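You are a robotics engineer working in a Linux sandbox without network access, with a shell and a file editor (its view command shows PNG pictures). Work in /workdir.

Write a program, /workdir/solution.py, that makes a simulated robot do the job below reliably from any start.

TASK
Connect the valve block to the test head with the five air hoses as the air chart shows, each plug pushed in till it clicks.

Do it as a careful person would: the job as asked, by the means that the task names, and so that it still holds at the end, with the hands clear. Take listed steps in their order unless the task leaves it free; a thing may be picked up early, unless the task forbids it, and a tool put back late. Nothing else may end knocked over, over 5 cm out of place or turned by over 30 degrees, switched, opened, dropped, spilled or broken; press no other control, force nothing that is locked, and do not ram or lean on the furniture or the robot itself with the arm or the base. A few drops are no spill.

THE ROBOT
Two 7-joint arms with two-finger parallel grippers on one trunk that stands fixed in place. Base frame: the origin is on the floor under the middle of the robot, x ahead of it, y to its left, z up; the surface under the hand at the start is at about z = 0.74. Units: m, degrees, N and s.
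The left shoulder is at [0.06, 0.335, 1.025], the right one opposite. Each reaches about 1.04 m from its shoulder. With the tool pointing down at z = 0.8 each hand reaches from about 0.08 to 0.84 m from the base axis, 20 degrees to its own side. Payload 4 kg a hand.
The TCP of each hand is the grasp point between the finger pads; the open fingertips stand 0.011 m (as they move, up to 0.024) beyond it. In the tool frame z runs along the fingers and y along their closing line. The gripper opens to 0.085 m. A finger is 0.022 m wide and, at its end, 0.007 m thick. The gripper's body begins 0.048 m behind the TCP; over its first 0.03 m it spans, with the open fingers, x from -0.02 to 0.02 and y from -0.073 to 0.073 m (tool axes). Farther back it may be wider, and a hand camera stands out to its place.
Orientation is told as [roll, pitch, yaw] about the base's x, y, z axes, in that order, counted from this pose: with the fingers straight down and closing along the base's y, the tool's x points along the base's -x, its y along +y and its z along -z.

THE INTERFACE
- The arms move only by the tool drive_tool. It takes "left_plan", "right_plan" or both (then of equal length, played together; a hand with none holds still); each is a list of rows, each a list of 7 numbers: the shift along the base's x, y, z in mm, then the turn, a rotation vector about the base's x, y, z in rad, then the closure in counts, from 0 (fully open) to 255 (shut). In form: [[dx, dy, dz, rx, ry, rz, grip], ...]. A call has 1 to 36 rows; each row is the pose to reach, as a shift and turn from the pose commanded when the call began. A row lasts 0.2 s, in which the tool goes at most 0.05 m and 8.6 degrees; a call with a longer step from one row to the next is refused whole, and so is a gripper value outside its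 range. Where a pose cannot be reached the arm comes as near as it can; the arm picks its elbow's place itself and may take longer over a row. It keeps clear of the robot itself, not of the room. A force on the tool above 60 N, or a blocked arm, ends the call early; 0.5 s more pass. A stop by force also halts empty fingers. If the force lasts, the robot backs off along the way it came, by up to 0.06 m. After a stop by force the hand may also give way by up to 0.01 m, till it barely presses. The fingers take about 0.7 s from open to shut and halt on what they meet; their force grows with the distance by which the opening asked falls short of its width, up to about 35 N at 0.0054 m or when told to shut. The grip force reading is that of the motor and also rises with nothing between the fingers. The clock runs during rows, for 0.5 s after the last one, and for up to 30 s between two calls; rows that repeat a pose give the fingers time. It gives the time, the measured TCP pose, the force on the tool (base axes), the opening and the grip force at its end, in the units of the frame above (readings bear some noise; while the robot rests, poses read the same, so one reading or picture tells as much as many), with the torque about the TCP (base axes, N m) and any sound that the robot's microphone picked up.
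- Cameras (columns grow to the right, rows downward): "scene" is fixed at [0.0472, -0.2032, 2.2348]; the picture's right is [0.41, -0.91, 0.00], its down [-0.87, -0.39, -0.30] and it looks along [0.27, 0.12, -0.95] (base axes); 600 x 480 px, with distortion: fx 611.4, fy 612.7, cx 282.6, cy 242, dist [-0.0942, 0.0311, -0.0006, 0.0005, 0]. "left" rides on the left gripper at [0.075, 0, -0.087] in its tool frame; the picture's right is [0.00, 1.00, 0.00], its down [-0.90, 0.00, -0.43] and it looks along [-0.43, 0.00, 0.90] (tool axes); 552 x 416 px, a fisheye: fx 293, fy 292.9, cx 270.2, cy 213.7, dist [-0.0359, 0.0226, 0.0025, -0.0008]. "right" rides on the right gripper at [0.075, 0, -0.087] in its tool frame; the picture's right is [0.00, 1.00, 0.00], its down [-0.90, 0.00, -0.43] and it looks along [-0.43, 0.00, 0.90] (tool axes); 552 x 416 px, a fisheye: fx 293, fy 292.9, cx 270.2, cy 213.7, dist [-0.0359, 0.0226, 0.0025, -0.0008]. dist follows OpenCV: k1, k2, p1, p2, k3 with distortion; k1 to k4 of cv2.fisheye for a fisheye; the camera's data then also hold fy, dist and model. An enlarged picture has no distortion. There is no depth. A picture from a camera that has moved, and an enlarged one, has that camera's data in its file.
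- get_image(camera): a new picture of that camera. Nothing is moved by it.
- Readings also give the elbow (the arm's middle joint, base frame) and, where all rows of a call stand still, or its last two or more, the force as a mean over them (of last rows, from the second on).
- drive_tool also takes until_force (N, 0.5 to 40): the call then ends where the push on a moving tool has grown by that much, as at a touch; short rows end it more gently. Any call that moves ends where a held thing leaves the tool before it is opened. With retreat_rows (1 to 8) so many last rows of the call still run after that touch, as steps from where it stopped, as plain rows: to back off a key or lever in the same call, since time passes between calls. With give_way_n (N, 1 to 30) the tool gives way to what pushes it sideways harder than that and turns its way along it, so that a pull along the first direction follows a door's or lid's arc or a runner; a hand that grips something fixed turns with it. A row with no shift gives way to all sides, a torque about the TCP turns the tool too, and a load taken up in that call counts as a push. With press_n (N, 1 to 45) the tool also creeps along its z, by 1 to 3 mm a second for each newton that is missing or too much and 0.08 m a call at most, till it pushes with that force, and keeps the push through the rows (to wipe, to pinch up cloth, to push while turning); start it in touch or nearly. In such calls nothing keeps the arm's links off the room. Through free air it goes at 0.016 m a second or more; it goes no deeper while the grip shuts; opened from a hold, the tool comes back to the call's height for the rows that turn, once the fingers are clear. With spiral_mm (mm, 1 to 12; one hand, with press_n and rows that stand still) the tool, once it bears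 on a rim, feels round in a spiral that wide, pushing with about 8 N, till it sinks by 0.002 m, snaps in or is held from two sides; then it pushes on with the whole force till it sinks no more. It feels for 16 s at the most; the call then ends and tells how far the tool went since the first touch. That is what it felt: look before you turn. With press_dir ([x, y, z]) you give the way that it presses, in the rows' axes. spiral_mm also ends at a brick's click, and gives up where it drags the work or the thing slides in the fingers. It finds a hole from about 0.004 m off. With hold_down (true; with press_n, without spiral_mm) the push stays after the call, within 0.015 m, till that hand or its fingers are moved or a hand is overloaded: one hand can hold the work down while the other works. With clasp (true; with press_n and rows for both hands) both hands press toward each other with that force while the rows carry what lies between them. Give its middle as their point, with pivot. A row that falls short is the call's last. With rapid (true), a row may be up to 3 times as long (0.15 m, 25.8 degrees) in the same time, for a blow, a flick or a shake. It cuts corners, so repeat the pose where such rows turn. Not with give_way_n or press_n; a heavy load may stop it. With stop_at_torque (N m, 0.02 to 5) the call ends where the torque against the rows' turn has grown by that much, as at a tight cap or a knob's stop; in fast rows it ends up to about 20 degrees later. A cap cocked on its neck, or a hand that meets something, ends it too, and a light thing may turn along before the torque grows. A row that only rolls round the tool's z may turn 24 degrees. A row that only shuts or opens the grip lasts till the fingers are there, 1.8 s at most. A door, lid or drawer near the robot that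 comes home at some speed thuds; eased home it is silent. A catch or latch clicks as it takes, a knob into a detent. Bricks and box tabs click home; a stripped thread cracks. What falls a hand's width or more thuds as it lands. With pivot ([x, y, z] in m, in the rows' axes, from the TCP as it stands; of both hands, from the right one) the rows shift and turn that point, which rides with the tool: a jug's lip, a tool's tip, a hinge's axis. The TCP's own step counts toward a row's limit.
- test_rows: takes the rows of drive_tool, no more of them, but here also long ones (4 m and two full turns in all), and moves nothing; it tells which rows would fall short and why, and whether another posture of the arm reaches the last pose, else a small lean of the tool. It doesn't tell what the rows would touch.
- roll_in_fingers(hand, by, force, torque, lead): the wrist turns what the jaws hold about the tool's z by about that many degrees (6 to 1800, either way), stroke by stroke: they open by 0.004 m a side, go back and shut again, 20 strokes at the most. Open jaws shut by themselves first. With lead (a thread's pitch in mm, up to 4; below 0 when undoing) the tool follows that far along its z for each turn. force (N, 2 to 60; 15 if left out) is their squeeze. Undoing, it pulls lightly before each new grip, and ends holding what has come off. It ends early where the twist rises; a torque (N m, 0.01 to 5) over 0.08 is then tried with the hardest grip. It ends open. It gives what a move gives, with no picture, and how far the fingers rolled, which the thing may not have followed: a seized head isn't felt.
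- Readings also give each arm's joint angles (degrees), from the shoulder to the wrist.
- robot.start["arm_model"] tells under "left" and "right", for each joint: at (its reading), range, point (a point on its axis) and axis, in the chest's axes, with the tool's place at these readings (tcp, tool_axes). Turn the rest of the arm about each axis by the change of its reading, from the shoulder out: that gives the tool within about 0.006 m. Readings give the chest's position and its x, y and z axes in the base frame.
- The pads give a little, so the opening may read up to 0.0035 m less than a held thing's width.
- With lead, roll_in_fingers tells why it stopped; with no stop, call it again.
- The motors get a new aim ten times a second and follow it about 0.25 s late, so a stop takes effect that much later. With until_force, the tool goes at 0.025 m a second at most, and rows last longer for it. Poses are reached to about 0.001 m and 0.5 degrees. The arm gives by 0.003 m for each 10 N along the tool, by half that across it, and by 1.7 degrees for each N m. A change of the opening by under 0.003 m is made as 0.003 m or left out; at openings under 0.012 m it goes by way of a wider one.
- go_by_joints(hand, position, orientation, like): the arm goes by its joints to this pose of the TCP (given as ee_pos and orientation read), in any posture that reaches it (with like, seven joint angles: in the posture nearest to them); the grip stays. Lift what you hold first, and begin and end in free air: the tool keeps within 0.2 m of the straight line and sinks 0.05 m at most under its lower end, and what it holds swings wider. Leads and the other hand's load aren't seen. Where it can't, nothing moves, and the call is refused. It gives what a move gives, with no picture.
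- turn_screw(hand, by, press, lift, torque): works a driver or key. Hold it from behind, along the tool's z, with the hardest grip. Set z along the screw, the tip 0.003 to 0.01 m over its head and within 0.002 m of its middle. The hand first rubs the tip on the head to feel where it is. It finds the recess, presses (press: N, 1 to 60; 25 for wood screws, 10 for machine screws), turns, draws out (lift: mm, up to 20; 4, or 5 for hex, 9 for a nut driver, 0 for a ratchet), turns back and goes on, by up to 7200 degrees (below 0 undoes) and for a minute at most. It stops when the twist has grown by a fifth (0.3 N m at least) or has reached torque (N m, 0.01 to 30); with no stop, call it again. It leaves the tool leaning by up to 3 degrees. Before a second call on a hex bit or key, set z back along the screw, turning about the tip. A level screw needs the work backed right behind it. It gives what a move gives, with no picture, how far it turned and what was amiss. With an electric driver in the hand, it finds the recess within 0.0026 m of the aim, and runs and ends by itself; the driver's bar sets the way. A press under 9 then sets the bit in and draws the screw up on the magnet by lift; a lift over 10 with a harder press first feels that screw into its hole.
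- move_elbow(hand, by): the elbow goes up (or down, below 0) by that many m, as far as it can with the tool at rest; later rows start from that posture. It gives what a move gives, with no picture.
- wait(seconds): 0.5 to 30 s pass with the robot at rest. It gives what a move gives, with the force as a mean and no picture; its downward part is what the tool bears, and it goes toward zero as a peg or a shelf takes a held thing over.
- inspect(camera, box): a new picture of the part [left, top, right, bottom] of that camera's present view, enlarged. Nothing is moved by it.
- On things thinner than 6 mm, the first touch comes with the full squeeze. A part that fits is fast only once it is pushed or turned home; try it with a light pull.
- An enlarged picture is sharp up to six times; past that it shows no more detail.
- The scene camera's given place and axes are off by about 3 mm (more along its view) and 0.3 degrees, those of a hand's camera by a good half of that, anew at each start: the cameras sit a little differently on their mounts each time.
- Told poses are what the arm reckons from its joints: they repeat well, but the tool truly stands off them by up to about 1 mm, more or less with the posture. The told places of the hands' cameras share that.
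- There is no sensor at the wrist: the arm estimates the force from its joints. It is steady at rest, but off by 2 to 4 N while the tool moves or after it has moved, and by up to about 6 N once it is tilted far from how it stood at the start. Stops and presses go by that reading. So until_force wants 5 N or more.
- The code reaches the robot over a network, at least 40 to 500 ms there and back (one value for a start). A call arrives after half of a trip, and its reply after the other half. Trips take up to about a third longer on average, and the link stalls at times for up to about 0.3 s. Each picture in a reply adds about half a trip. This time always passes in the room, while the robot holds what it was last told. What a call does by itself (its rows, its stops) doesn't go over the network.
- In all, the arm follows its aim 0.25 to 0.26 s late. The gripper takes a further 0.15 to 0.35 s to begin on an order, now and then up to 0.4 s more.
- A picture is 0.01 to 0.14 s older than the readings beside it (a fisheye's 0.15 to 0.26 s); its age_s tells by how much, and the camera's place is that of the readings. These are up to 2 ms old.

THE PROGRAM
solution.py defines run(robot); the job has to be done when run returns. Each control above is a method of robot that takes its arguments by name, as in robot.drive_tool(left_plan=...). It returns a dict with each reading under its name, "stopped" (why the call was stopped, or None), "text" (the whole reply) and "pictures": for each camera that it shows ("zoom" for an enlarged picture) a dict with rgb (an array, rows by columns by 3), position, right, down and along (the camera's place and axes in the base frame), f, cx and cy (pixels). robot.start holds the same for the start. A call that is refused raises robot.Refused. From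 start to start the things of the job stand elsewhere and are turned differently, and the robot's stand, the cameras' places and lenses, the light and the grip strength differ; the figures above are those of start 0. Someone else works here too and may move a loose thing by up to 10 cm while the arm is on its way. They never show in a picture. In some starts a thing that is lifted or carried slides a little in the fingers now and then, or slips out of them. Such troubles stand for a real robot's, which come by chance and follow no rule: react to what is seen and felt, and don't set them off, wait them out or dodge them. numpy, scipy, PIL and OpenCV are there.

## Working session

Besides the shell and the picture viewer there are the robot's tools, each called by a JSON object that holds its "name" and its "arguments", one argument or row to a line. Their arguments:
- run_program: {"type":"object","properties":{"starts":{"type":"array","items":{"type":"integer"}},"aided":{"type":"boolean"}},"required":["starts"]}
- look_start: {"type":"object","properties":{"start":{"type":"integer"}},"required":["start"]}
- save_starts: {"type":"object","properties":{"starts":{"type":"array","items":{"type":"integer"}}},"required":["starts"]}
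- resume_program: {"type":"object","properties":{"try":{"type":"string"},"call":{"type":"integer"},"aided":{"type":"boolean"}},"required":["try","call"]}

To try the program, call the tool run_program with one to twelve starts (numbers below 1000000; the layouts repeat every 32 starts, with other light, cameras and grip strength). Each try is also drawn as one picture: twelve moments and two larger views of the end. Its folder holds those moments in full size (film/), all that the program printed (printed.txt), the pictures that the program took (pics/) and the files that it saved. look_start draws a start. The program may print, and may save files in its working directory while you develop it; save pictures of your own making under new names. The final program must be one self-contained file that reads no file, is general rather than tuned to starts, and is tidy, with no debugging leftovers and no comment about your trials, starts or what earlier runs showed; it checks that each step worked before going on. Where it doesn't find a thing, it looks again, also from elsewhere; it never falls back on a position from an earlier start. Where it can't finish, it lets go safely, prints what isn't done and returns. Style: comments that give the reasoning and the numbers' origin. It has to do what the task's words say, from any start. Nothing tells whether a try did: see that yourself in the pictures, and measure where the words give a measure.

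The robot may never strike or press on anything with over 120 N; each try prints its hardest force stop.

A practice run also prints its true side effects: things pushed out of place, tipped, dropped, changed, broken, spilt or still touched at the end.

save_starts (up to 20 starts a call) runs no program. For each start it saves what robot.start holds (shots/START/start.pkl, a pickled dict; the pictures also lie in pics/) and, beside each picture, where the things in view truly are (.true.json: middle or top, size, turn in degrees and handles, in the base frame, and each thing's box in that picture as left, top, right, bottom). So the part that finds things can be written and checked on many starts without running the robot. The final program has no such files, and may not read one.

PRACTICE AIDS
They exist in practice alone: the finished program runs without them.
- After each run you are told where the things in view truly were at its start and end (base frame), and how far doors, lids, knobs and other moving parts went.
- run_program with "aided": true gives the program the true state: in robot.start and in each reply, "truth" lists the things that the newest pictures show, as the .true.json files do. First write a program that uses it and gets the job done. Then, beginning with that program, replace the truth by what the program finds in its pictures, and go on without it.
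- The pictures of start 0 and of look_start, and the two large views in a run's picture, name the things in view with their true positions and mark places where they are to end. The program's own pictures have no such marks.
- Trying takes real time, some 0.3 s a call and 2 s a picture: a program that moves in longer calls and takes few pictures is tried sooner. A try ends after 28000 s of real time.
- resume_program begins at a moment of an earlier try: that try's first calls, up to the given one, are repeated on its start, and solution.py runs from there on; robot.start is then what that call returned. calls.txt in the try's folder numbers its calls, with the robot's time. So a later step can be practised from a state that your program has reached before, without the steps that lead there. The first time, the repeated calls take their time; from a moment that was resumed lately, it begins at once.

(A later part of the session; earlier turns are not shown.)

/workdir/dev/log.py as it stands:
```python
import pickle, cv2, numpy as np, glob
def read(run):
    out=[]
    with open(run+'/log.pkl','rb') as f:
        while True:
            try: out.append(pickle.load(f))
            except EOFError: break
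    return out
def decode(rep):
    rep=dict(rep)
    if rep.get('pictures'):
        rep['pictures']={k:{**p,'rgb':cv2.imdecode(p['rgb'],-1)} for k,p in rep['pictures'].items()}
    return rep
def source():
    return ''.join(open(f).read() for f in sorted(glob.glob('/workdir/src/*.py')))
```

```bash
cd /workdir && sed -n 290,540p src/60_job.py
```

```text
        self.arms.move({hand: [goal.moved(0.005 * UP)]}, until_force=8)
        self.let_go([hand])

    def connect(self, colour, plugs, height, slack):
        """Picks up the hose's loose plugs, one in each hand, and plugs them in."""
        plugs, ways = self.look_at_plugs(colour, plugs)
        starts = self.take(colour, {hand: self.grip_pose(hand, plug.point, plug.yaw, GRIP_OPENING)
                                    for hand, plug in plugs.items()}, GRIP_OPENING, ways)
        self.reached_for.discard(colour)
        ports = {hand: self.port(colour, hand) for hand in HANDS}
        paths, holds = {}, {}
        for hand, start in starts.items():
            row = self.rows[hand]
            holds[hand] = Plug([0, 0, max(self.height(hand, SLEEVE_RADIUS) - start.position[2], -0.019)], 0.0)
            ready = Pose(ports[hand] - 0.075 * row.inward, row.yaw).at_height(self.height(hand, self.CARRY))
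            if hand == "right":                         # it waits its turn clear of the left hand
                ready.position[1] = min(ready.position[1], ports["left"][1] - 0.185)
            # To keep the hose off the bench, its plugs come together only as fast as a level arc needs.
            lifted = start.moved(height * UP - slack * heading(start.angles[0]))
            bends = [Pose(lifted.toward(ready, way).position, *lifted.toward(ready, turn).angles)
                     for way, turn in ((0.04, 0.3), (0.2, 0.6), (0.5, 0.9))]
            for pose in bends:
                pose.position[0] = min(pose.position[0], ready.position[0] - 0.02)
            self.carried[hand] = [start.moved(0.004 * UP)]
            paths[hand] = [lifted, bends[0], *(pose.at_height(ready.position[2]) for pose in bends[1:]), ready]
        self.plug_in(colour, paths, holds)

    def plug_in(self, colour, paths, holds):
        """Carries the held plugs along these paths and inserts one after the other."""
        arms = self.arms
        while holds:
            hand = next(iter(holds))
            try:
                rest = {side: paths[side][len(self.carried[side]) - 1:] for side in holds}
                if rest[hand]:
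                    self.carry(rest)
                self.insert(colour, hand, holds[hand])
            except Setback as trouble:
                # If one plug is lost once the hose is bent, the other still goes in:
                # laid down, it could spring over the bench's edge.
                kept = [side for side in holds if arms.width(side) > 0.012]
                if len(holds) < 2 or len(kept) != 1 or len(self.carried[kept[0]]) < 3:
                    raise
                print("Going on with one plug:", trouble)
                hand, = holds.keys() - kept
            del holds[hand]
            self.let_go([hand])
            for side in holds:
                # Should the second plug have to be laid down again, it is now on a tether.
                for pose in self.carried[side]:
                    pose.position[1] = np.clip(pose.position[1], *np.add(self.port(colour, hand)[1], [-0.42, 0.42]))
                arms.move({hand: [arms.pose(hand).moved([-0.02, 0.08 * SIDE[hand], 0.03])]})

    def port(self, colour, hand):
        return self.rows[hand].ports[self.chart[colour][hand]]

    def insert(self, colour, hand, hold):
        """Pushes the held plug home. 'hold' is its place from the TCP with the tool upright at yaw 0."""
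        arms, row, port = self.arms, self.rows[hand], self.port(colour, hand)

        def stand_off(above):
            # The push will tip the tool forward by 1.7 degrees; the hose's weight tips the plug back.
            pitch = min(hold.pitch - np.radians(0.7), self.MOST_PITCH)
            tip = Pose(port - 0.015 * row.inward + above * UP, row.yaw, pitch)
            return tip.moved(-tip.rotation.apply(hold.at(0.0)))

        # A plug latches at about 20 N and begins to slide in the fingers at about 30.
        for force in (25, 28, 30):
            for _ in range(2):
                # From here the camera sees the steel nipple against the brass coupler.
                pose = stand_off(0.024)
                above = pose.at_height(max(arms.pose(hand).position[2], pose.position[2]))
                arms.move({hand: [above, pose]}, step=0.025)
                hold = self.measure_hold(colour, hand, hold)
                if hold.score > self.CLEAR:
                    break
            # Rocking makes up for 8 degrees; 9 mm further back the fingers would meet the coupler first.
            askew = hold.pitch > self.MOST_PITCH + np.radians(8) or hold.point[0] < -0.008
            # A plug that doesn't show clearly most likely hangs far askew; every third attempt goes by feel.
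            if askew or (hold.score <= self.CLEAR and self.attempts[colour] % 3):
                raise Setback(f"the {colour} plug has shifted too far in the {hand} hand")
            arms.move({hand: [stand_off(0.0)]}, step=0.015)
            if self.push_home(colour, hand, hold, force):
                return
            arms.move({hand: [arms.pose(hand).moved(-0.025 * row.inward)]}, step=0.01)
        raise Setback(f"the {colour} plug didn't click in")

    def push_home(self, colour, hand, hold, force, deepest=0.018):
        """Feels for the bore and pushes until the latch clicks; tells whether it did.

        A tip that is home reads 14 mm deep under the push, more if the plug has slid in the fingers.
        """
        arms, row, port = self.arms, self.rows[hand], self.port(colour, hand)
        clicks = arms.clicks

        def tip():
            pose = arms.pose(hand)
            return pose.position + pose.rotation.apply(hold.at(0.0))

        def press(turn, shares, **options):
            rows = [[0, 0, 0, *np.radians(share * turn).tolist(), SHUT] for share in shares]
            arms.call("drive_tool", **{hand + "_plan": rows}, press_n=force, press_dir=row.inward.tolist(),
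                      pivot=(tip() - 0.004 * row.inward - arms.pose(hand).position).tolist(), **options)
            note("press", colour, hand, 1000 * row.local(tip() - port + row.middle), np.degrees(arms.pose(hand).angles), arms.clicks - clicks, str(arms.reading["stopped"])[-60:-50], true_hold(colour, arms.pose(hand)))

        press(np.zeros(3), [0, 0, 0], spiral_mm=6)
        # A nipple that is cocked by over 2 degrees jams half way in; rocking it under the push frees it.
        for pitch, yaw in ((-3, 0), (-3, 0), (6, 0), (3, 0), (-4, 3), (0, -6)):
            if arms.clicks > clicks or not 0.003 < (tip() - port) @ row.inward < deepest or arms.width(hand) < 0.012:
                break
            press(pitch * row.leftward + yaw * UP, [0, 0, 0, 1 / 3, 2 / 3, 1, 1, 1])
        arms.relax(hand)
        if arms.clicks > clicks:
            self.seated.add((hand, self.chart[colour][hand]))
            self.carried.pop(hand, None)
        return arms.clicks > clicks

    def measure_hold(self, colour, hand, hold):
        """How the plug now lies in the fingers: its hose tilts it, and it may have slid."""
        pose = self.arms.pose(hand)
        if self.arms.width(hand) < 0.012:
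            raise Setback(f"the {colour} plug slipped out of the {hand} hand")
        guess = Plug(pose.position + pose.rotation.apply(hold.point), pose.angles[0], hold.pitch - pose.angles[1])
        plug = fit_held_plug(self.arms.look_at(hand, guess.at(0.025), 75), colour, guess)
        note("hold", colour, hand, 1000 * pose.rotation.inv().apply(plug.at(0.023) - pose.position), np.degrees(plug.pitch + pose.angles[1]), plug.score, true_hold(colour, pose))
        # The pads keep it centred and straight from side to side. Its tilt counts only if the tip was seen.
        return Plug(pose.rotation.inv().apply(plug.point - pose.position) * [1, 0, 1], 0.0,
                    plug.pitch + pose.angles[1] if plug.score > self.CLEAR else hold.pitch, plug.score)

    # ---- checking ----

    def check_seats(self):
        """Looks at all ten plugs, since a tug on a hose can unlatch one without a sound.

        One that stands out is pushed home again; one that has gone counts as loose.
        """
        arms = self.arms
        unsure, found = [(colour, hand) for colour in COLOURS for hand in HANDS], {}
        for back, aside in ((0.01, 0.0), (0.03, 0.04), (0.03, -0.04)):
            arms.grip = {hand: OPEN for hand in HANDS}
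            self.approach({hand: Pose(row.middle - back * row.inward + aside * row.leftward, row.yaw)
                           .at_height(self.height(hand, self.TRAVEL)) for hand, row in self.rows.items()})
            for colour, hand in list(unsure):
                row = self.rows[hand]
                home = Plug(self.port(colour, hand) - (GRIP_AT - NIPPLE_END) * row.inward, row.yaw)
                plug = fit_seated_plug(arms.look_at(hand, home.at(0.03), 50), colour, home)
                note("seat", colour, hand, 1000 * (plug.point - home.point), plug.score)
                if plug.score > 0.5:
                    unsure.remove((colour, hand))
                    # A white sleeve's front edge doesn't show against the steel; it reads 0.5 mm short.
                    found[colour, hand] = plug, (plug.point - home.point) @ row.inward + 0.0005 * (colour == "white")
            if not unsure:
                break
        # The plugs of a row share most of their error; one by one they scatter by 0.2 mm.
        proud = []
        for (colour, hand), (plug, depth) in found.items():
            usual = np.median([other for (_, side), (_, other) in found.items() if side == hand])
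            if depth < max(usual - 0.0008, -0.002) - 0.0005 * self.pressed[colour, hand]:
                proud.append((colour, hand, plug))
        self.seated -= {(hand, self.chart[colour][hand]) for colour, hand in unsure}
        self.checked = not unsure and not proud
        for colour, hand, plug in proud:
            hold = Plug([0, 0, -0.0175], 0.0)
            pose = Pose(plug.point - hold.point, self.rows[hand].yaw)
            self.approach({hand: pose.at_height(self.height(hand, self.TRAVEL))})
            self.take(colour, {hand: pose}, GRIP_OPENING)
            self.push_home(colour, hand, hold, 28, deepest=0.013)   # if it is still latched, it won't click
            self.pressed[colour, hand] += 1
            self.let_go([hand])

    # ---- the whole ----

    def missing(self):
        return [(colour, hand) for colour, ports in self.chart.items() for hand in HANDS
                if (hand, ports[hand]) not in self.seated]

    def connected(self):
        return [colour for colour in COLOURS if colour not in dict(self.missing())]

    def work_round(self):
        """Surveys the bench, then connects a hose or first moves one out of harm's way."""
        layout = self.survey()
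        self.blind = 0 if layout.hoses else self.blind + 1
        if self.blind:
            raise Setback(f"no {layout.unseen[0]} hose is to be seen")
        # A plug that has got among the loops goes first, before more of them are laid over it.
        caught = [colour for colour in layout.loose if colour not in self.reached_for
                  and layout.can_take(colour, among_loops=True) and not layout.can_take(colour)]
        if caught:
            colour, shift = caught[0], None
            self.reached_for.add(colour)
        else:
            colour = layout.next_hose(self.attempts)
            # While no hose can be taken the moves grow bolder; while one can, each must promise more.
            shift = layout.best_shift(self.tried, 1.0 if colour else 0.8 ** self.shifts)
        note("round", colour, caught, layout.troubles(layout.costs).min(), shift, layout=layout, shift=shift)
        if shift and (colour is None or shift.gain > 0.2 + 0.06 * self.shifts):
            self.shift(shift)
        elif colour:
            self.attempts[colour] += 1
            self.connect(colour, layout.plugs[colour], *layout.lift(colour, self.tugged))
            self.shifts, self.tugged = 0, False
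        else:
            self.reached_for.clear()
            raise Setback("none of the loose hoses can be gripped")

    def do(self):
        """Works in rounds; each begins with free hands and a fresh look."""
        tidy = True
        for _ in range(self.MAX_ROUNDS):
            try:
                if not tidy:
                    self.free_hands()
                    tidy = True
                self.rise()
                self.unwind()
                if not self.chart:
                    self.calibrate()
                    self.find_chart(self.measure_ports(self.find_fixtures()))
                elif self.missing() and self.blind < 3:
                    self.work_round()
                elif not self.missing() and not self.checked:
                    self.check_seats()
                else:
                    break
            except (Setback, ValueError, cv2.error) as trouble:     # the last two: a picture that no fit can use
                print("Trying again:", trouble)
                tidy = False
        try:
            if not tidy:
                self.free_hands()
            if self.rows:
                self.go_to_survey()
        except Setback as trouble:
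            print("The hands could not be drawn clear:", trouble)


def run(robot):
    job = Job(robot)
    job.do()
    if job.checked:
        print("All five hoses are connected as the chart shows.")
    elif not job.chart:
        print("Not done: the ports and the chart could not be made out; no hose is connected.")
    elif job.missing():
        print("Not done:", ", ".join(f"the {colour} hose's {hand} plug" for colour, hand in job.missing()))
    else:
        print("Not done: all plugs clicked, but not all were then seen to be home.")
```

```bash
cd /workdir && cat t40.py; cat dev/replay.py; cat build.sh final.sh
```

```text
import sys; sys.path.insert(0,'dev')
from replay import *
def txt(x): return 'None' if x is None else '%s %s g%.2f at %s yaw %.0f by %s turn %.0f o%.0f'%(x.colour,x.grip.hand,x.gain,x.grip.point[:2].round(3),np.degrees(x.grip.yaw),x.move[:2].round(3),np.degrees(x.turn),1000*x.grip.opening)
ims=[]
orig=Layout.springs
for a in sys.argv[1:]:
    d,i=a.split(':'); P=Past('runs/'+d); Y=P.layout(int(i))
    Layout.springs=lambda s,*a:0.0
    old=Y.best_shift(defaultdict(list)); Layout.springs=orig
    new=Y.best_shift(defaultdict(list))
    print(a,Y.next_hose(Counter()),'\n  ',txt(old),'\n  ',txt(new))
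    im=render(Y)
    for s,col in ((old,(0,0,255)),(new,(255,0,255))):
        if s: cv2.arrowedLine(im,px(Y,s.grip.point),px(Y,s.grip.point+s.move),col,2)
    ims.append(finish(im,a))
while len(ims)%2: ims.append(ims[0]*0)
cv2.imwrite('view/m.png',np.vstack([np.hstack(ims[k:k+2]) for k in range(0,len(ims),2)]))
import sys,glob,os,pickle; sys.path.insert(0,'/workdir/dev'); sys.path.insert(0,'/workdir')
from log import *
from mont import mont
def note(*a,**k): pass
def true_hold(*a): return ''
exec(source())
np.set_printoptions(precision=3,suppress=True,linewidth=200)
class Replay:
    class Refused(Exception): pass
    def __init__(s,L): s.L=L; s.i=0; s.start=decode(L[0][2])
    def __getattr__(s,name):
        def g(**kw):
            s.i+=1; n,_,r,_=s.L[s.i]; assert n==name,(s.i,n,name); return decode(r)
        return g
CHART={'red':{'left':0,'right':1},'yellow':{'left':1,'right':3},'blue':{'left':2,'right':0},'white':{'left':3,'right':4},'green':{'left':4,'right':2}}
class Past:
    def __init__(s,d):
        s.d=d; s.L=read(d); r=Replay(s.L)
        if 'left' not in r.start['pictures'] or 'right' not in r.start['pictures']: r.start['pictures']={h:decode(s.L[k+1][2])['pictures'][h] for k,h in enumerate(HANDS)}
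        s.job=job=Job(r); c=d+'/setup.pkl'
        if os.path.exists(c):
            job.arms.mount,job.arms.balance,rows=pickle.load(open(c,'rb'))
            job.rows={h:Row(m,y) for h,(m,y) in rows.items()}; job.rows['left'].boxes=VALVE_BLOCK; job.rows['right'].boxes=TEST_HEAD
            job.middle=np.mean([row.middle for row in job.rows.values()],0); job.floor={h:row.middle[2]-PORT_HEIGHT for h,row in job.rows.items()}
        else:
            job.rise(); job.unwind(); job.calibrate(); job.measure_ports(job.find_fixtures())
            pickle.dump((job.arms.mount,job.arms.balance,{h:(w.middle,w.yaw) for h,w in job.rows.items()}),open(c,'wb'))
        job.chart=CHART
        s.surveys=[int(f[-7:-4]) for f in sorted(glob.glob(d+'/map_*.png'))]
    def view(s,i):
        n,kw,r,_=s.L[i]; return s.job.arms.view(kw['camera'],list(decode(r)['pictures'].values())[0])
    def seated(s,i):
        out=set()
        for l in s.L[max(0,i-2):i+1]:
            for t in l[2].get('truth',[]):
                if t['name'].endswith('plug'):
                    c=t['name'].split()[0]
                    for h in HANDS:
                        if np.linalg.norm(s.job.port(c,h)-[0.01,0,0]-t['centre'])<0.008: out.add((h,CHART[c][h]))
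        return out
    def layout(s,i=None):
        i=i or s.surveys[0]; job=s.job; job.seated=s.seated(i)
        idx=[i-1,i]
        while s.L[idx[0]-2][0]=='get_image' and s.L[idx[0]-3][0]=='get_image': idx=[idx[0]-3,idx[0]-2]+idx
        connected=[c for c in COLOURS if c not in dict(job.missing())]
        return Layout(BenchMap([s.view(k) for k in idx],job.rows,job.middle[2]-PORT_HEIGHT,job.seated,connected),job.rows,CHART,job.seated)
RUNS={k:'runs/017_start%d'%k for k in (0,2,12,13,14,15,16,17,18,19)}
RUNS.update({k:'runs/015_start%d'%k for k in range(6,12)}); RUNS.update({k:'runs/014_start%d'%k for k in (3,4,5)})
PAL={'red':(0,0,255),'yellow':(0,220,255),'green':(0,200,0),'blue':(255,120,0),'white':(255,255,255)}
def render(Y,txt=''):
    M=Y.bench; im=np.zeros(M.seen.shape+(3,),np.float32); im[M.seen]=70; im[M.clutter]=(90,0,90)
    for c in COLOURS: im=im*(1-M.maps[c][...,None])+M.maps[c][...,None]*np.array(PAL[c])
    return im.astype(np.uint8)
def px(Y,p): c=Y.bench.cell(p); return (int(c[1]),int(c[0]))
def finish(im,txt):
    im=im[::-1,::-1][35:290,50:-50].copy(); cv2.putText(im,txt,(5,20),0,0.6,(255,255,0),1); return im
#!/bin/sh
cd /workdir; cat src/*.py dev/rec.py > solution.py; python3 -c "exec(open('solution.py').read())"
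#!/bin/sh
cat src/*.py | grep -v '^\s*note(' > solution.py
```

```bash
cd /workdir && cat src/30_map.py; sed -n 1,40p src/35_plug.py
```

```text
# ======================================================================== the hoses on the bench

def colour_maps(rgb, bench):
    """For each hose colour, how surely (0 to 1) each pixel has it, given the bench's colour."""
    rgb = rgb / bench
    hue, chroma = hue_and_chroma(rgb, 0.12)             # hoses 0.5 to 0.8, the bench below 0.1
    # The limits lie about half way between bench and hose, so that blur doesn't widen a hose.
    limits = {"red": 0.42, "yellow": 0.38, "green": 0.28, "blue": 0.35}
    maps = {name: ramp(chroma, 0.6 * half, 1.4 * half) * ramp(hue_gap(hue, name), 32, 18)
            for name, half in limits.items()}
    maps["white"] = ramp(rgb.min(-1), 1.08, 1.3) * ramp(chroma, 0.3, 0.2)
    return {name: m.astype(np.float32) for name, m in maps.items()}


def bench_colour(rgb, usable, window):
    """The bare bench's colour at each pixel: medians over a window wider than hoses and plugs."""
    typical = np.median(rgb[usable], 0)
    level = np.where(usable, (rgb / typical).mean(-1), 1.0)
    shrink = max(1, window // 15)
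    small = np.clip(128 * level[::shrink, ::shrink], 0, 255).astype(np.uint8)
    smooth = cv2.GaussianBlur(cv2.medianBlur(small, 15).astype(np.float32), (0, 0), 1) / 128
    # Shadows must not make the lit bench beside them look white.
    return np.maximum(cv2.resize(smooth, level.shape[::-1]), 0.9)[..., None] * typical


def arc_lengths(curve):
    return np.r_[0, np.cumsum(np.linalg.norm(np.diff(curve, axis=0), axis=1))]


def hanging_height(ahead):
    """How much higher than a lying hose a connected one is, this far ahead of the ports (below 0)."""
    return np.interp(-ahead, [0.04, 0.24], [PORT_HEIGHT - 0.006, 0.0])


class Plug:
    """A plug's place: the point on its axis where it is gripped, and where its tip points."""

    def __init__(self, point, yaw, pitch=0.0, score=1.0):
        self.point, self.yaw, self.pitch, self.score = np.array(point, float), float(yaw), float(pitch), score
        self.axis = heading(yaw, pitch)

    def at(self, from_tip):
        return self.point + np.multiply.outer(GRIP_AT - np.asarray(from_tip), self.axis)


class Hose:
    """A hose on the map: its curve, and at each end of that the loose plug or None."""

    def __init__(self, colour, curve, plugs):
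        self.colour, self.curve, self.plugs = colour, curve, plugs


class BenchMap:
    """The bench from above, put together from the hand cameras' wide pictures."""

    STEP = 0.0015

    def __init__(self, views, rows, bench_z, seated, connected):
        self.z = bench_z + 0.006                        # between a hose's top and a plug's axis
        self.middle = np.mean([row.middle for row in rows.values()], 0)
        self.origin = self.middle[:2] - [0.39, 0.63]
        cells = np.indices((int(0.51 / self.STEP), int(1.26 / self.STEP))).transpose(1, 2, 0)
        self.points = self.place(cells)
        self.maps = {name: np.zeros(cells.shape[:2], np.float32) for name in COLOURS}
        self.clutter = np.zeros(cells.shape[:2], bool)
        nearest = np.full(cells.shape[:2], np.inf)
        ahead = self.points[..., 0] - self.middle[0]
        # Connected hoses slope down from the ports, so they are mapped on such a slope as well.
        slope = self.points + hanging_height(ahead)[..., None] * UP
        loops_reach = (abs(slope[..., 1] - self.middle[1]) < 0.28) & (abs(ahead + 0.15) < 0.13)
        self.hanging = np.zeros(cells.shape[:2], bool)
        for view in views:
            free = self.clear_sight(view, rows, bench_z, seated)
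            usable = view.sample(self.points, free) > 0.99
            rgb = view.sample(self.points)
            bench = bench_colour(rgb, usable & (ahead > -0.3), int(0.06 / self.STEP))
            maps = colour_maps(rgb, bench)
            # Wide patches that aren't bench (the chart, the bin) are no hoses.
            odd = (sum(maps.values()) > 0.4) | ((rgb / np.median(bench, (0, 1))).mean(-1) > 1.35)
            disc = cv2.getStructuringElement(cv2.MORPH_ELLIPSE, (21, 21))
            wide = cv2.morphologyEx((odd & usable & (ahead > 0)).astype(np.uint8), cv2.MORPH_OPEN, disc)
            wide = cv2.dilate(wide, disc) > 0
            distance = np.linalg.norm(self.points - view.position, axis=-1)
            better = usable & (distance < nearest)
            nearest[better] = distance[better]
            self.clutter[better] = wide[better]
            for name in COLOURS:
                self.maps[name][better] = (maps[name] * ~wide)[better]
            raised = colour_maps(view.sample(slope), bench)
            hanging = sum(raised[name] for name in connected) * (view.sample(slope, free) > 0.99) > 0.5
            self.hanging[better] = (hanging & loops_reach)[better]
        self.seen = np.isfinite(nearest)

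    def place(self, cells):
        flat = self.origin + np.asarray(cells) * self.STEP
        return np.concatenate([flat, np.full_like(flat[..., :1], self.z)], -1)

    def cell(self, points):
        cells = np.rint((np.asarray(points)[..., :2] - self.origin) / self.STEP).astype(int)
        return tuple(np.moveaxis(np.clip(cells, 0, np.array(self.clutter.shape) - 1), -1, 0))

    def clear_sight(self, view, rows, bench_z, seated):
        """The pixels that aren't taken by the open fingers, the fixtures or seated plugs."""
        height, width = view.rgb.shape[:2]
        v, u = np.indices((height, width))
        free = (np.hypot(u - view.centre[0], v - view.centre[1]) < 280) & (v > 1) & (u > 1) & (u < width - 2)
        aside, below = abs(u - view.centre[0]), v - view.centre[1]
        free &= (below < 24) | ((aside < 72) & (below < 125)) | (aside > 145 + 1.3 * (below - 24))
        free = free.astype(np.uint8)
        low, high = PORT_HEIGHT - COUPLER_RADIUS, PORT_HEIGHT + COUPLER_RADIUS
        for hand, row in rows.items():
            boxes = [(0.0, near, far, half, 0.0, top) for near, far, half, top in row.boxes]
            boxes += [((2 - port) * PORT_PITCH, -0.036 if (hand, port) in seated else 0.0, COUPLER_LENGTH,
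                       COUPLER_RADIUS, low, high) for port in range(5)]
            for aside, near, far, half, foot, top in boxes:
                corners = [row.middle + a * row.inward + b * row.leftward + (bench_z + c - row.middle[2]) * UP
                           for a in (near - 0.002, far) for b in aside + np.linspace(-half, half, 7)
                           for c in (foot, top)]
                cv2.fillConvexPoly(free, cv2.convexHull(np.rint(view.project(corners)).astype(np.int32)), 0)
        return free.astype(np.float32)

    def others(self, colour):
        return np.max([m for name, m in self.maps.items() if name != colour], 0)

    def plug_candidates(self, colour):
        """Places where this colour has a sleeve's shape: a wide end on a thin line."""
        own = self.maps[colour]
        others = np.max([m for name, m in self.maps.items() if name not in (colour, "white")], 0)
        # A sleeve fills more of a 14 mm square than a hose does; try only the fullest places.
        mass = cv2.blur(own, (9, 9))
        cells = np.argwhere((mass > 0.4) & (mass > 0.8 * ndimage.maximum_filter(mass, 13)))
        cells = cells[np.argsort(-mass[tuple(cells.T)])[:1500]]
        points, yaws = self.place(cells), np.radians(np.arange(0, 360, 7.5))

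        def mean(image, start, end, inner, outer, sides=(-1, 1)):
            along, across = np.meshgrid(GRIP_AT - np.arange(start, end, 0.003), np.outer(sides, [inner, outer]))
            shifts = np.multiply.outer(np.exp(1j * yaws), (along + 1j * across).ravel())
            return image[self.cell(points[:, None, None, :2] + np.stack([shifts.real, shifts.imag], -1))].mean(-1)

        score = (np.minimum(*[mean(own, HEX_END + 0.002, SLEEVE_END, 0.004, 0.006, [side]) for side in (-1, 1)])
                 - 0.6 * mean(own, HEX_END, PLUG_END, 0.011, 0.014)
                 - 0.6 * mean(own, PLUG_END + 0.002, PLUG_END + 0.016, 0.0055, 0.008)
                 + 0.4 * mean(np.maximum(own, 0.5 * others), PLUG_END, PLUG_END + 0.025, 0.0, 0.001) - 0.4)
        # Ahead of the sleeve the colour ends; but steel may shine white.
        if colour == "white":
            score -= 0.5 * mean(own, 0.0, NIPPLE_END, 0.0045, 0.007) + 0.3 * mean(own, -0.012, -0.002, 0.0, 0.002)
        else:
            score -= 0.5 * mean(own, 0.007, HEX_END - 0.002, 0.002, 0.006)
        plugs = []
        for i in np.argsort(-score.max(1, initial=-1)):
            if score[i].max() < 0.15 or len(plugs) == 5:
                break
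            if all(np.linalg.norm((points[i] - plug.point)[:2]) > 0.018 for plug in plugs):
                plugs.append(Plug(points[i] + 0.002 * UP, yaws[score[i].argmax()], score=score[i].max()))
        return plugs

    def trace(self, colour, port=None):
        """The hose of this colour with those of its loose plugs that show; None if it isn't seen.

        It is the cheapest path over its own colour from plug to plug. Other hoses and unseen
        cells may hide it, so they cost less than bare bench. If one end sits in a port, the curve
        ends there.
        """
        own = self.maps[colour]
        support = np.maximum(cv2.GaussianBlur(own, (0, 0), 1.0), 0.3 * np.maximum(self.others(colour), ~self.seen))
        cost = 1 / (0.02 + support[::2, ::2] ** 2)
        index = np.arange(cost.size).reshape(cost.shape)
        pairs = [(index[:, 1:], index[:, :-1], 1.0), (index[1:], index[:-1], 1.0),
                 (index[1:, 1:], index[:-1, :-1], 1.414), (index[1:, :-1], index[:-1, 1:], 1.414)]
        a, b = (np.concatenate([pair[k].ravel() for pair in pairs]) for k in (0, 1))
        length = np.concatenate([np.full(pair[0].size, pair[2]) for pair in pairs])
        graph = sparse.csr_matrix((length * (cost.flat[a] + cost.flat[b]) / 2, (a, b)), (cost.size,) * 2)

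        def node(point):
            return index[tuple(c // 2 for c in self.cell(point))]

        def curve_to(end, before):
            nodes = [end]
            while before[nodes[-1]] >= 0:
                nodes.append(before[nodes[-1]])
            curve = self.place(2 * np.column_stack(np.unravel_index(nodes[::-1], cost.shape)))
            return np.vstack([curve[:1], ndimage.gaussian_filter1d(curve, 2, axis=0, mode="nearest")[1:-1], curve[-1:]])

        def leaves(plug, curve):
            return ramp(-unit(curve[min(8, len(curve) - 1)] - curve[0]) @ plug.axis, 0.0, 0.7)

        def far_ends(costs):
            """Some places on the colour, the farthest that it leads to first."""
            reached = np.flatnonzero((costs < 700) & (own[::2, ::2].ravel() > 0.6))
            return reached[np.argsort(-costs[reached])][::max(1, len(reached) // 12)]

        def paths_from(start):
            return csgraph.dijkstra(graph, False, start, True, limit=1500)

        plugs = self.plug_candidates(colour)
        starts = [(node(plug.at(PLUG_END)), plug, plugs[k + 1:]) for k, plug in enumerate(plugs)]
        if port is not None:
            # Seen from the robot's side, the raised hose behind a seated plug lies over this cell.
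            starts = [(node(port - [0.02, 0, 0]), None, plugs)]
        elif not plugs or plugs[0].score < 0.6:
            parts, _ = ndimage.label(own[::2, ::2] > 0.6, np.ones((3, 3)))
            if parts.any():
                inside = np.flatnonzero(parts == 1 + np.bincount(parts.ravel())[1:].argmax())[0]
                starts.append((far_ends(paths_from(inside)[0])[0], None, []))
        best, best_score = None, 0.0
        for start, plug, partners in starts:
            costs, before = paths_from(start)
            for end, other in [(node(p.at(PLUG_END)), p) for p in partners] + [(e, None) for e in far_ends(costs)]:
                curve = curve_to(end, before)
                if len(curve) < 15:
                    continue
                excess = abs(arc_lengths(curve)[-1] - HOSE_LENGTH)
                gaps = np.mean(support[self.cell(curve)] < 0.2) * len(curve) * 2 * self.STEP
                score = 0.5 - (10 if port is None else 4) * gaps + (plug.score * leaves(plug, curve) if plug else 0)
                if other is None:
                    score -= excess
                else:
                    score += other.score * leaves(other, curve[::-1]) - 10 * max(excess - (0.025 if plug else 0.06), 0)
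                if score > best_score:
                    best, best_score = Hose(colour, curve, [plug, other]), score
        return best if best is None or port is None else Hose(colour, best.curve[::-1], best.plugs[::-1])

    def lies_under(self, lower, upper):
        """Whether the first hose's colour gives way to the second's where their curves meet."""
        def with_plugs(hose):
            return np.vstack([hose.curve] + [p.at(np.arange(HEX_END, PLUG_END, 0.003)) for p in hose.plugs if p])

        a, b = with_plugs(lower), with_plugs(upper)
        gaps = np.linalg.norm(a[:, None, :2] - b[:, :2], axis=-1)
        if gaps.min() > 0.0035:
            return False
        hidden = 1 - self.maps[lower.colour][self.cell(a[gaps.min(1) < 0.008])]
        whole = 1 - self.maps[upper.colour][self.cell(b[gaps.min(0) < 0.008])]
        return hidden.sum() > whole.sum() + 0.5


# ======================================================================== a plug from close by

def paint(view, colour):
    """How strongly each pixel has this colour. It mixes linearly, so its edges lie true."""
    rgb = cv2.GaussianBlur(view.rgb, (0, 0), 1.5) / view.balance
    hue, chroma = hue_and_chroma(rgb, 0.0001)
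    strength = chroma * rgb.max(-1)
    if colour == "white":
        # The root lifts the white sleeve's dim sides above their shadow.
        return (10 * np.sqrt(np.maximum(rgb.min(-1) - strength, 0.75 * np.median(rgb)))).astype(np.float32)
    return (strength * ramp(hue_gap(hue, colour), 45, 20)).astype(np.float32)


def plug_points(pose, shape):
    """Points given as (from the tip, leftward, up) on a plug with pose (x, y, z, yaw, pitch)."""
    yaw, pitch = pose[3:]
    axes = np.array([-heading(yaw, pitch), heading(yaw + np.pi / 2), heading(yaw, pitch + np.pi / 2)])
    return pose[:3] + (shape - [GRIP_AT, 0, 0]) @ axes


def sleeve_outline(view, pose, colour):
    """Points of the sleeve (plug frame) on its outline in this picture, and the outward normals."""
    turn = np.linspace(0, 2 * np.pi, 40, endpoint=False)
    shape = np.vstack([np.column_stack([np.full(40, s), r * np.cos(turn), r * np.sin(turn)]) for s, r in
                       ((HEX_END, 0.007), (HEX_END + 0.001, SLEEVE_RADIUS), (SLEEVE_END, SLEEVE_RADIUS),
                        (PLUG_END, TAPER_RADIUS))])
    pixels = view.project(plug_points(pose, shape))
    ring = cv2.convexHull(pixels.astype(np.float32), returnPoints=False).ravel()
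    ring = np.r_[ring, ring[0]]
    run = arc_lengths(pixels[ring])
    at = (np.arange(100) + 0.5) / 100 * run[-1]
    points = np.column_stack([np.interp(at, run, shape[ring, k]) for k in range(3)])
    normals = unit(np.diff(pixels[ring], axis=0))[np.searchsorted(run, at) - 1] @ [[0, -1], [1, 0]]
    normals *= np.sign(np.sum(normals * (view.project(plug_points(pose, points)) - pixels.mean(0))))
    # The colour goes on where the hose leaves the sleeve, and white goes on in the steel hex.
    keep = (points[:, 0] < SLEEVE_END + 0.001) | (abs(points[:, 1]) > HOSE_RADIUS + 0.0003)
    if colour == "white":
        keep &= points[:, 0] > HEX_END + 0.002
```

```bash
cd /workdir && cat src/50_arms.py; grep -n "GRIPPER" src/*.py; cat runs/052_start160/notes.txt | cut -c1-200 | head -90
```

```text
# ======================================================================== motion

class Pose:
    """A tool pose: TCP, yaw (rad, not wrapped), then pitch and roll in the yawed frame."""

    def __init__(self, position, yaw=0.0, pitch=0.0, roll=0.0):
        self.position = np.array(position, float)
        self.angles = np.array([yaw, pitch, roll], float)

    @property
    def rotation(self):
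        return Rotation.from_euler("ZYX", self.angles)

    @property
    def axes(self):
        return self.rotation.as_matrix() @ TOOL_DOWN

    def moved(self, shift):
        return Pose(self.position + shift, *self.angles)

    def at_height(self, z):
        return self.moved((z - self.position[2]) * UP)

    def backed(self, distance):
        """Drawn back along the fingers."""
        return self.moved(self.rotation.apply(distance * UP))

    def toward(self, other, share):
        return Pose(self.position + share * (other.position - self.position),
                    *(self.angles + share * (other.angles - self.angles)))


class Setback(Exception):
    """A step didn't work out; the hands are freed and the bench is surveyed anew."""


class Arms:
    """Moves the hands by absolute poses and keeps the latest readings."""

    MAX_ROWS = 36

    def __init__(self, robot):
        self.robot = robot
        self.reading = robot.start
        self.grip = {hand: OPEN for hand in HANDS}
        self.clicks = 0
        self.offset, self.mount, self.balance = {}, {}, {}
        for hand in HANDS:
            picture = robot.start["pictures"][hand]
            # Camera places and TCP readings differ by a small fixed shift; work in the TCP's frame.
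            self.offset[hand] = View(picture).tcp - self.pose(hand).position
            self.mount[hand], self.balance[hand] = MOUNT, np.ones(3)

    def pose(self, hand):
        rotation = Rotation.from_euler("xyz", self.reading[hand + "_orientation"], degrees=True)
        yaw, pitch, roll = rotation.as_euler("ZYX")
        return Pose(self.reading[hand + "_ee_pos"], self.wrist_yaw(hand, yaw), pitch, roll)

    @staticmethod
    def wrist_yaw(hand, yaw):
        """The yaw as this wrist gets there: it turns 300 degrees outward, but only 30 inward."""
        return SIDE[hand] * ((SIDE[hand] * yaw + np.pi / 4) % (2 * np.pi) - np.pi / 4)

    def width(self, hand):
        return self.reading[hand + "_width"]

    def ask(self, control, **arguments):
        try:
            reply = getattr(self.robot, control)(**arguments)
        except self.robot.Refused as refusal:
            raise Setback(f"{control} was refused: {refusal}") from refusal
        self.clicks += str(reply.get("heard")).count("snap")
        return reply

    def call(self, control, **arguments):
        self.reading = self.ask(control, **arguments)
        return self.reading

    def rows(self, hand, poses):
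        """drive_tool rows for these poses, counted from where the tool is now."""
        now = self.pose(hand)
        return [[*map(float, 1000 * (p.position - now.position)),
                 *map(float, (p.rotation * now.rotation.inv()).as_rotvec()), self.grip[hand]] for p in poses]

    def move(self, paths, step=0.04, **options):
        """Takes each hand through its waypoints (as many for each); raises if it doesn't get there."""
        tracks = {hand: [self.pose(hand)] for hand in paths}
        for leg in zip(*paths.values()):
            starts = [tracks[hand][-1] for hand in paths]
            count = 1 + int(max(max(np.linalg.norm(b.position - a.position) / step,
                                    np.linalg.norm(b.angles - a.angles) / np.radians(7.5))
                                for a, b in zip(starts, leg)))
            for hand, a, b in zip(paths, starts, leg):
                tracks[hand] += [a.toward(b, k / count) for k in range(1, count + 1)]
        # The last pose is repeated so that readings and pictures show the arm at rest.
        tracks = {hand: track[1:] + track[-1:] for hand, track in tracks.items()}
        total = len(next(iter(tracks.values())))
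        self.keep_apart([tracks.get(hand, [self.pose(hand)] * total) for hand in HANDS])
        # A row's turn is a rotation vector, so a call must stay well under half a turn.
        first = 0
        while first < total:
            last = first + 1
            while last < min(total, first + self.MAX_ROWS) and all(
                    abs(track[last].angles[0] - track[first].angles[0]) < 2.5 for track in tracks.values()):
                last += 1
            plans = {hand + "_plan": self.rows(hand, track[first:last]) for hand, track in tracks.items()}
            if self.call("drive_tool", **plans, **options)["stopped"]:
                raise Setback(self.reading["stopped"])
            first = last
        for hand, track in tracks.items():
            now, goal = self.pose(hand), track[-1]
            if (np.linalg.norm(now.position - goal.position) > 0.008
                    or (now.rotation * goal.rotation.inv()).magnitude() > np.radians(4)):
                raise Setback(f"the {hand} hand fell short of {goal.position.round(3)}")

    def keep_apart(self, tracks):
        """The robot doesn't keep its two grippers off each other, so refuse what brings them together."""
        def gap(poses):
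            left, right = (p.position + p.rotation.apply(GRIPPER - FINGERTIP * UP) for p in poses)
            return np.linalg.norm(left[:, None] - right, axis=-1).min()

        allowed = min(0.04, gap([self.pose(hand) for hand in HANDS]) - 0.002)
        if any(gap(poses) < allowed for poses in zip(*tracks)):
            raise Setback("the hands would meet")

    def relax(self, hand):
        """Gives way until the hand no longer presses, so that it stands where it is told to."""
        for _ in range(4):
            force = np.array(self.reading[hand + "_force"])
            if np.linalg.norm(force) < 6:               # readings are off by up to 4 N
                break
            # Pressing level, the arm stands off its aim by about half a millimetre per newton.
            self.call("drive_tool", **{hand + "_plan": [[*(0.5 * force).tolist(), 0, 0, 0, self.grip[hand]]] * 2})

    def set_grip(self, values):
        self.grip.update(values)
        self.call("drive_tool", **{hand + "_plan": [[0, 0, 0, 0, 0, 0, value]] * 2 for hand, value in values.items()})

    def view(self, hand, picture):
        return View(picture, self.offset[hand], self.mount[hand], self.balance[hand])

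    def look(self, hand):
        return self.view(hand, self.ask("get_image", camera=hand)["pictures"][hand])

    def enlarge(self, hand, middle, half):
        """An enlarged picture round that pixel, 'half' pixels to each side if the frame allows."""
        height, width = self.robot.start["pictures"][hand]["rgb"].shape[:2]
        half = np.minimum(half, [width / 2, height / 2])
        middle = np.clip(middle, half, [width, height] - half)
        box = [int(v) for v in (*(middle - half), *(middle + half))]
        return self.view(hand, self.ask("inspect", camera=hand, box=box)["pictures"]["zoom"])

    def look_at(self, hand, point, half):
        pose = self.pose(hand)
        right, down, along = View.IN_TOOL @ pose.axes.T
        expected = dict(self.robot.start["pictures"][hand], right=right, down=down, along=along,
                        position=pose.position + pose.axes @ MOUNT + self.offset[hand])
        return self.enlarge(hand, self.view(hand, expected).project(point), half)
src/40_plan.py:15:GRIPPER = np.array([[a, b, height] for height, ahead, behind, half in SLICES
src/40_plan.py:78:    gaps = fixture_gap(rows, seated, placed(GRIPPER, plug.point + offsets + 0.01 * UP, np.full(len(offsets), plug.yaw)))
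src/40_plan.py:247:        gap = fixture_gap(self.rows, self.seated, placed(GRIPPER, points, yaws)).min(-1)
src/50_arms.py:121:            left, right = (p.position + p.rotation.apply(GRIPPER - FINGERTIP * UP) for p in poses)
src/60_job.py:185:            bulk = placed(GRIPPER, -FINGERTIP * UP, plug.yaw)
[19] round blue [] 3.15 shift yellow left g1.33 at [0.484 0.294] yaw 98 by [-0.01  -0.079] turn 16 o24 lift 25 cost 0.00
[33] round yellow [] 2.98 shift red right g0.65 at [ 0.345 -0.151] yaw -103 by [-0.041 -0.044] turn -12 o17 lift 25 cost 0.13
[41] unwind left [-84.4, 15.4, -85.2, 104.7, 15.5, 74.7, 175.5]
[46] round yellow [] 3.36 shift green right g0.41 at [ 0.268 -0.322] yaw 248 by [ 0.037 -0.015] turn 0 o24 lift 25 cost 0.00
[54] unwind left [-84.3, 14.5, -84.7, 105.1, 15.0, 74.1, 175.5]
[59] round yellow [] 2.55 shift white left g0.29 at [ 0.494 -0.061] yaw 96 by [-0.121 -0.104] turn 0 o17 lift 25 cost 0.97
[61] lying yellow left [-0.6 -0.   0. ] 0.935 None
[62] lying yellow right [-1.9 -1.8 -0.1] 0.945 None
[69] hold yellow left [ 10.5   0.4 -17. ] -2.62 0.39151698 [ 10.3   0.9 -16.7] tilt -3 yaw 91.0
[71] press yellow left [13.9 -0.8 -0.4] [-0.4 -2.   0.5] 1 d from two [ 10.6   0.4 -16.6] tilt -2 yaw 90.0
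[76] hold yellow right [ 10.7   0.3 -18.7] 0.562 0.4138358 [  9.8  -0.  -18.1] tilt 0 yaw 90.0
[78] press yellow right [12.8 -0.3 -1.8] [-0.1  1.5 -0.2] 1 d from two [  9.6  -0.5 -18. ] tilt 1 yaw 90.0
[83] round white [] 0 None
[85] lying white left [-1.4 -0.9  0.1] 0.986 None
[86] lying white right [-2.6  2.5 -0. ] 0.986 None
[91] PRINT Trying again: the right fingers shut on 12.7 mm
[96] round white [] 0 None
[98] lying white left [-0.4 -0.2  0.3] 0.971 None
[99] lying white right [-1.5  0.4 -0.1] 0.897 None
[104] PRINT Trying again: the right fingers shut on 12.5 mm
[109] round white [] 0.507 shift white right g-0.18 at [ 0.363 -0.1  ] yaw -76 by [0.078 0.019] turn 0 o17 lift 25 cost 0.13
[111] lying white left [1.1 0.9 0.3] 0.943 None
[112] lying white right [-0.6  0.2 -0.1] 0.812 None
[117] PRINT Trying again: the right fingers shut on 11.2 mm
[122] round green [] 1.1 shift white right g0.43 at [ 0.363 -0.103] yaw -75 by [0.077 0.02 ] turn 0 o17 lift 25 cost 0.13
[130] unwind left [-84.4, 14.8, -85.1, 105.0, 15.4, 74.3, 175.2]
[135] round green [] 1.11 shift white right g0.33 at [ 0.476 -0.271] yaw -46 by [-0.014 -0.014] turn -4 o17 lift 25 cost 0.10
[143] unwind left [-84.9, 14.8, -85.6, 105.2, 15.3, 74.0, 174.9]
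[148] round red [] 0.407 shift red left g0.26 at [0.411 0.218] yaw 73 by [ 0.019 -0.006] turn 0 o17 lift 25 cost 0.10
[150] lying red left [-0.1 -2.  -0.1] 0.946 None
[151] lying red right [ 0.4 -1.4  0.2] 0.989 None
[158] hold red left [ 11.4   0.4 -17.4] 0.375 0.42690057 [ 10.7   0.  -16.7] tilt -0 yaw 90.0
[160] press red left [14.7 -0.6 -0.4] [-0.3  1.2  0.2] 1 d from two [ 10.7   0.3 -17.1] tilt 1 yaw 90.0
[165] hold red right [  9.9   0.2 -17.6] -2.62 0.5292868 [  7.9  -1.7 -18.6] tilt -3 yaw 89.0
[167] press red right [13.4  1.4  0.8] [ 0.2 -1.7 -0.2] 1 d from two [  7.8  -2.1 -19.2] tilt -2 yaw 90.0
[169] unwind right [-144.0, -34.0, -155.4, 92.5, -15.6, 55.3, 173.6]
[174] round blue [] 0.8 shift white left g0.10 at [0.326 0.071] yaw 91 by [0.02 0.  ] turn -4 o17 lift 25 cost 0.33
[176] lying blue left [0.8 1.7 0. ] 0.946 None
[177] lying blue right [ 1.5 -0.1 -0.1] 0.946 None
[184] hold blue left [ 11.    0.9 -18. ] -0.375 0.41630465 [ 10.5   1.2 -17.6] tilt 0 yaw 90.0
[186] press blue left [14.8 -0.7 -0.6] [-0.5  0.4  0.2] 1 d from two [ 10.2   0.3 -17.5] tilt 0 yaw 90.0
[191] hold blue right [ 11.5   0.5 -18.2] 0.375 0.3609257 [ 10.6  -0.1 -17.2] tilt 0 yaw 90.0
[193] press blue right [12.4 -0.3 -1.6] [ 0.5  1.2 -0.4] 1 d from two [ 10.4  -0.3 -17.5] tilt 0 yaw 90.0
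[198] round None [] 0.8 shift green left g0.22 at [0.314 0.2  ] yaw 98 by [-0.04  -0.005] turn 8 o24 lift 25 cost 0.43
[201] PRINT Trying again: stopped in row 5 (left hand): the force on the tool changed by as much as was asked; the commanded pose now lies on the row's line, as far along as the tool got
[206] round None [] 0.8 shift white left g0.25 at [0.329 0.116] yaw 90 by [0.021 0.077] turn 0 o17 lift 25 cost 0.33
[217] round None [] 0.8 shift green right g0.40 at [ 0.289 -0.262] yaw 270 by [ 0.026 -0.097] turn -20 o24 lift 25 cost 0.20
[225] unwind left [-79.0, 35.3, -103.9, 105.3, 34.4, 85.2, 149.1]
[230] round None [] 0.8 shift green right g0.48 at [ 0.313 -0.363] yaw 270 by [ 0.021 -0.077] turn 0 o24 lift 25 cost 0.30
[238] unwind left [-84.1, 14.8, -84.7, 104.9, 15.1, 74.2, 175.4]
[243] round None [] 0.8 shift white right g0.40 at [ 0.452 -0.313] yaw -59 by [-0.001  0.06 ] turn 0 o17 lift 25 cost 0.30
[251] unwind left [-84.4, 15.8, -85.9, 104.9, 16.2, 74.5, 174.2]
[256] round None [] 0.8 shift green right g0.33 at [ 0.323 -0.393] yaw 270 by [ 0.082 -0.057] turn -20 o24 lift 25 cost 0.40
[264] unwind left [-83.8, 14.7, -84.5, 105.0, 15.4, 74.3, 175.2]
[272] round None [] 0.8 shift white right g0.39 at [ 0.419 -0.235] yaw -62 by [-0.051  0.031] turn -12 o17 lift 25 cost 0.40
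[280] unwind left [-84.0, 15.1, -84.9, 104.8, 15.6, 74.5, 174.7]
[285] round white [] 0 None
[287] lying white left [0.8 0.7 0.1] 0.971 None
[288] lying white right [-0.5  2.   0.2] 0.986 None
[293] PRINT Trying again: the left fingers shut on 11.2 mm
[298] round white [] 0 None
[300] lying white left [-0.   0.9  0.2] 0.957 None
[301] lying white right [-1.5  1.8  0.2] 0.971 None
[307] PRINT Trying again: the left fingers shut on 11.2 mm
[312] round white [] 0 None
[314] lying white left [1.1 2.1 0.1] 0.942 None
[315] lying white right [-2.   2.2  0.2] 0.971 None
[320] PRINT Trying again: the left fingers shut on 11.2 mm
[325] round white [] 0 None
[327] lying white left [ 1.5 -0.   0.1] 0.971 None
[328] lying white right [0.  2.3 0.1] 0.971 None
[333] PRINT Trying again: the left fingers shut on 11.2 mm
[338] round white [] 0 None
[340] lying white left [1.2 0.4 0.1] 0.913 None
[341] lying white right [-1.2  2.5  0.1] 0.971 None
[346] PRINT Trying again: the left fingers shut on 11.2 mm
[351] round white [] 0 None
[353] lying white left [ 0.9  1.7 -0. ] 0.884 None
[354] lying white right [-0.1  0.3  0.1] 0.942 None
[359] PRINT Trying again: the left fingers shut on 11.2 mm
[364] round white [] 0 None
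[366] lying white left [0.5 1.4 0.1] 0.928 None
[367] lying white right [-1.9  3.1  0.2] 0.986 None
[372] PRINT Trying again: the left fingers shut on 11.2 mm
[377] round white [] 0 None
[379] lying white left [1.7 0.8 0.2] 0.986 None
[380] lying white right [-0.8  1.2  0.2] 1 None
[385] PRINT Trying again: the left fingers shut on 11.2 mm
[388] unwind left [-29.4, 44.8, -103.1, 98.3, 43.4, 93.3, 104.2]
[393] round white [] 0 None
```

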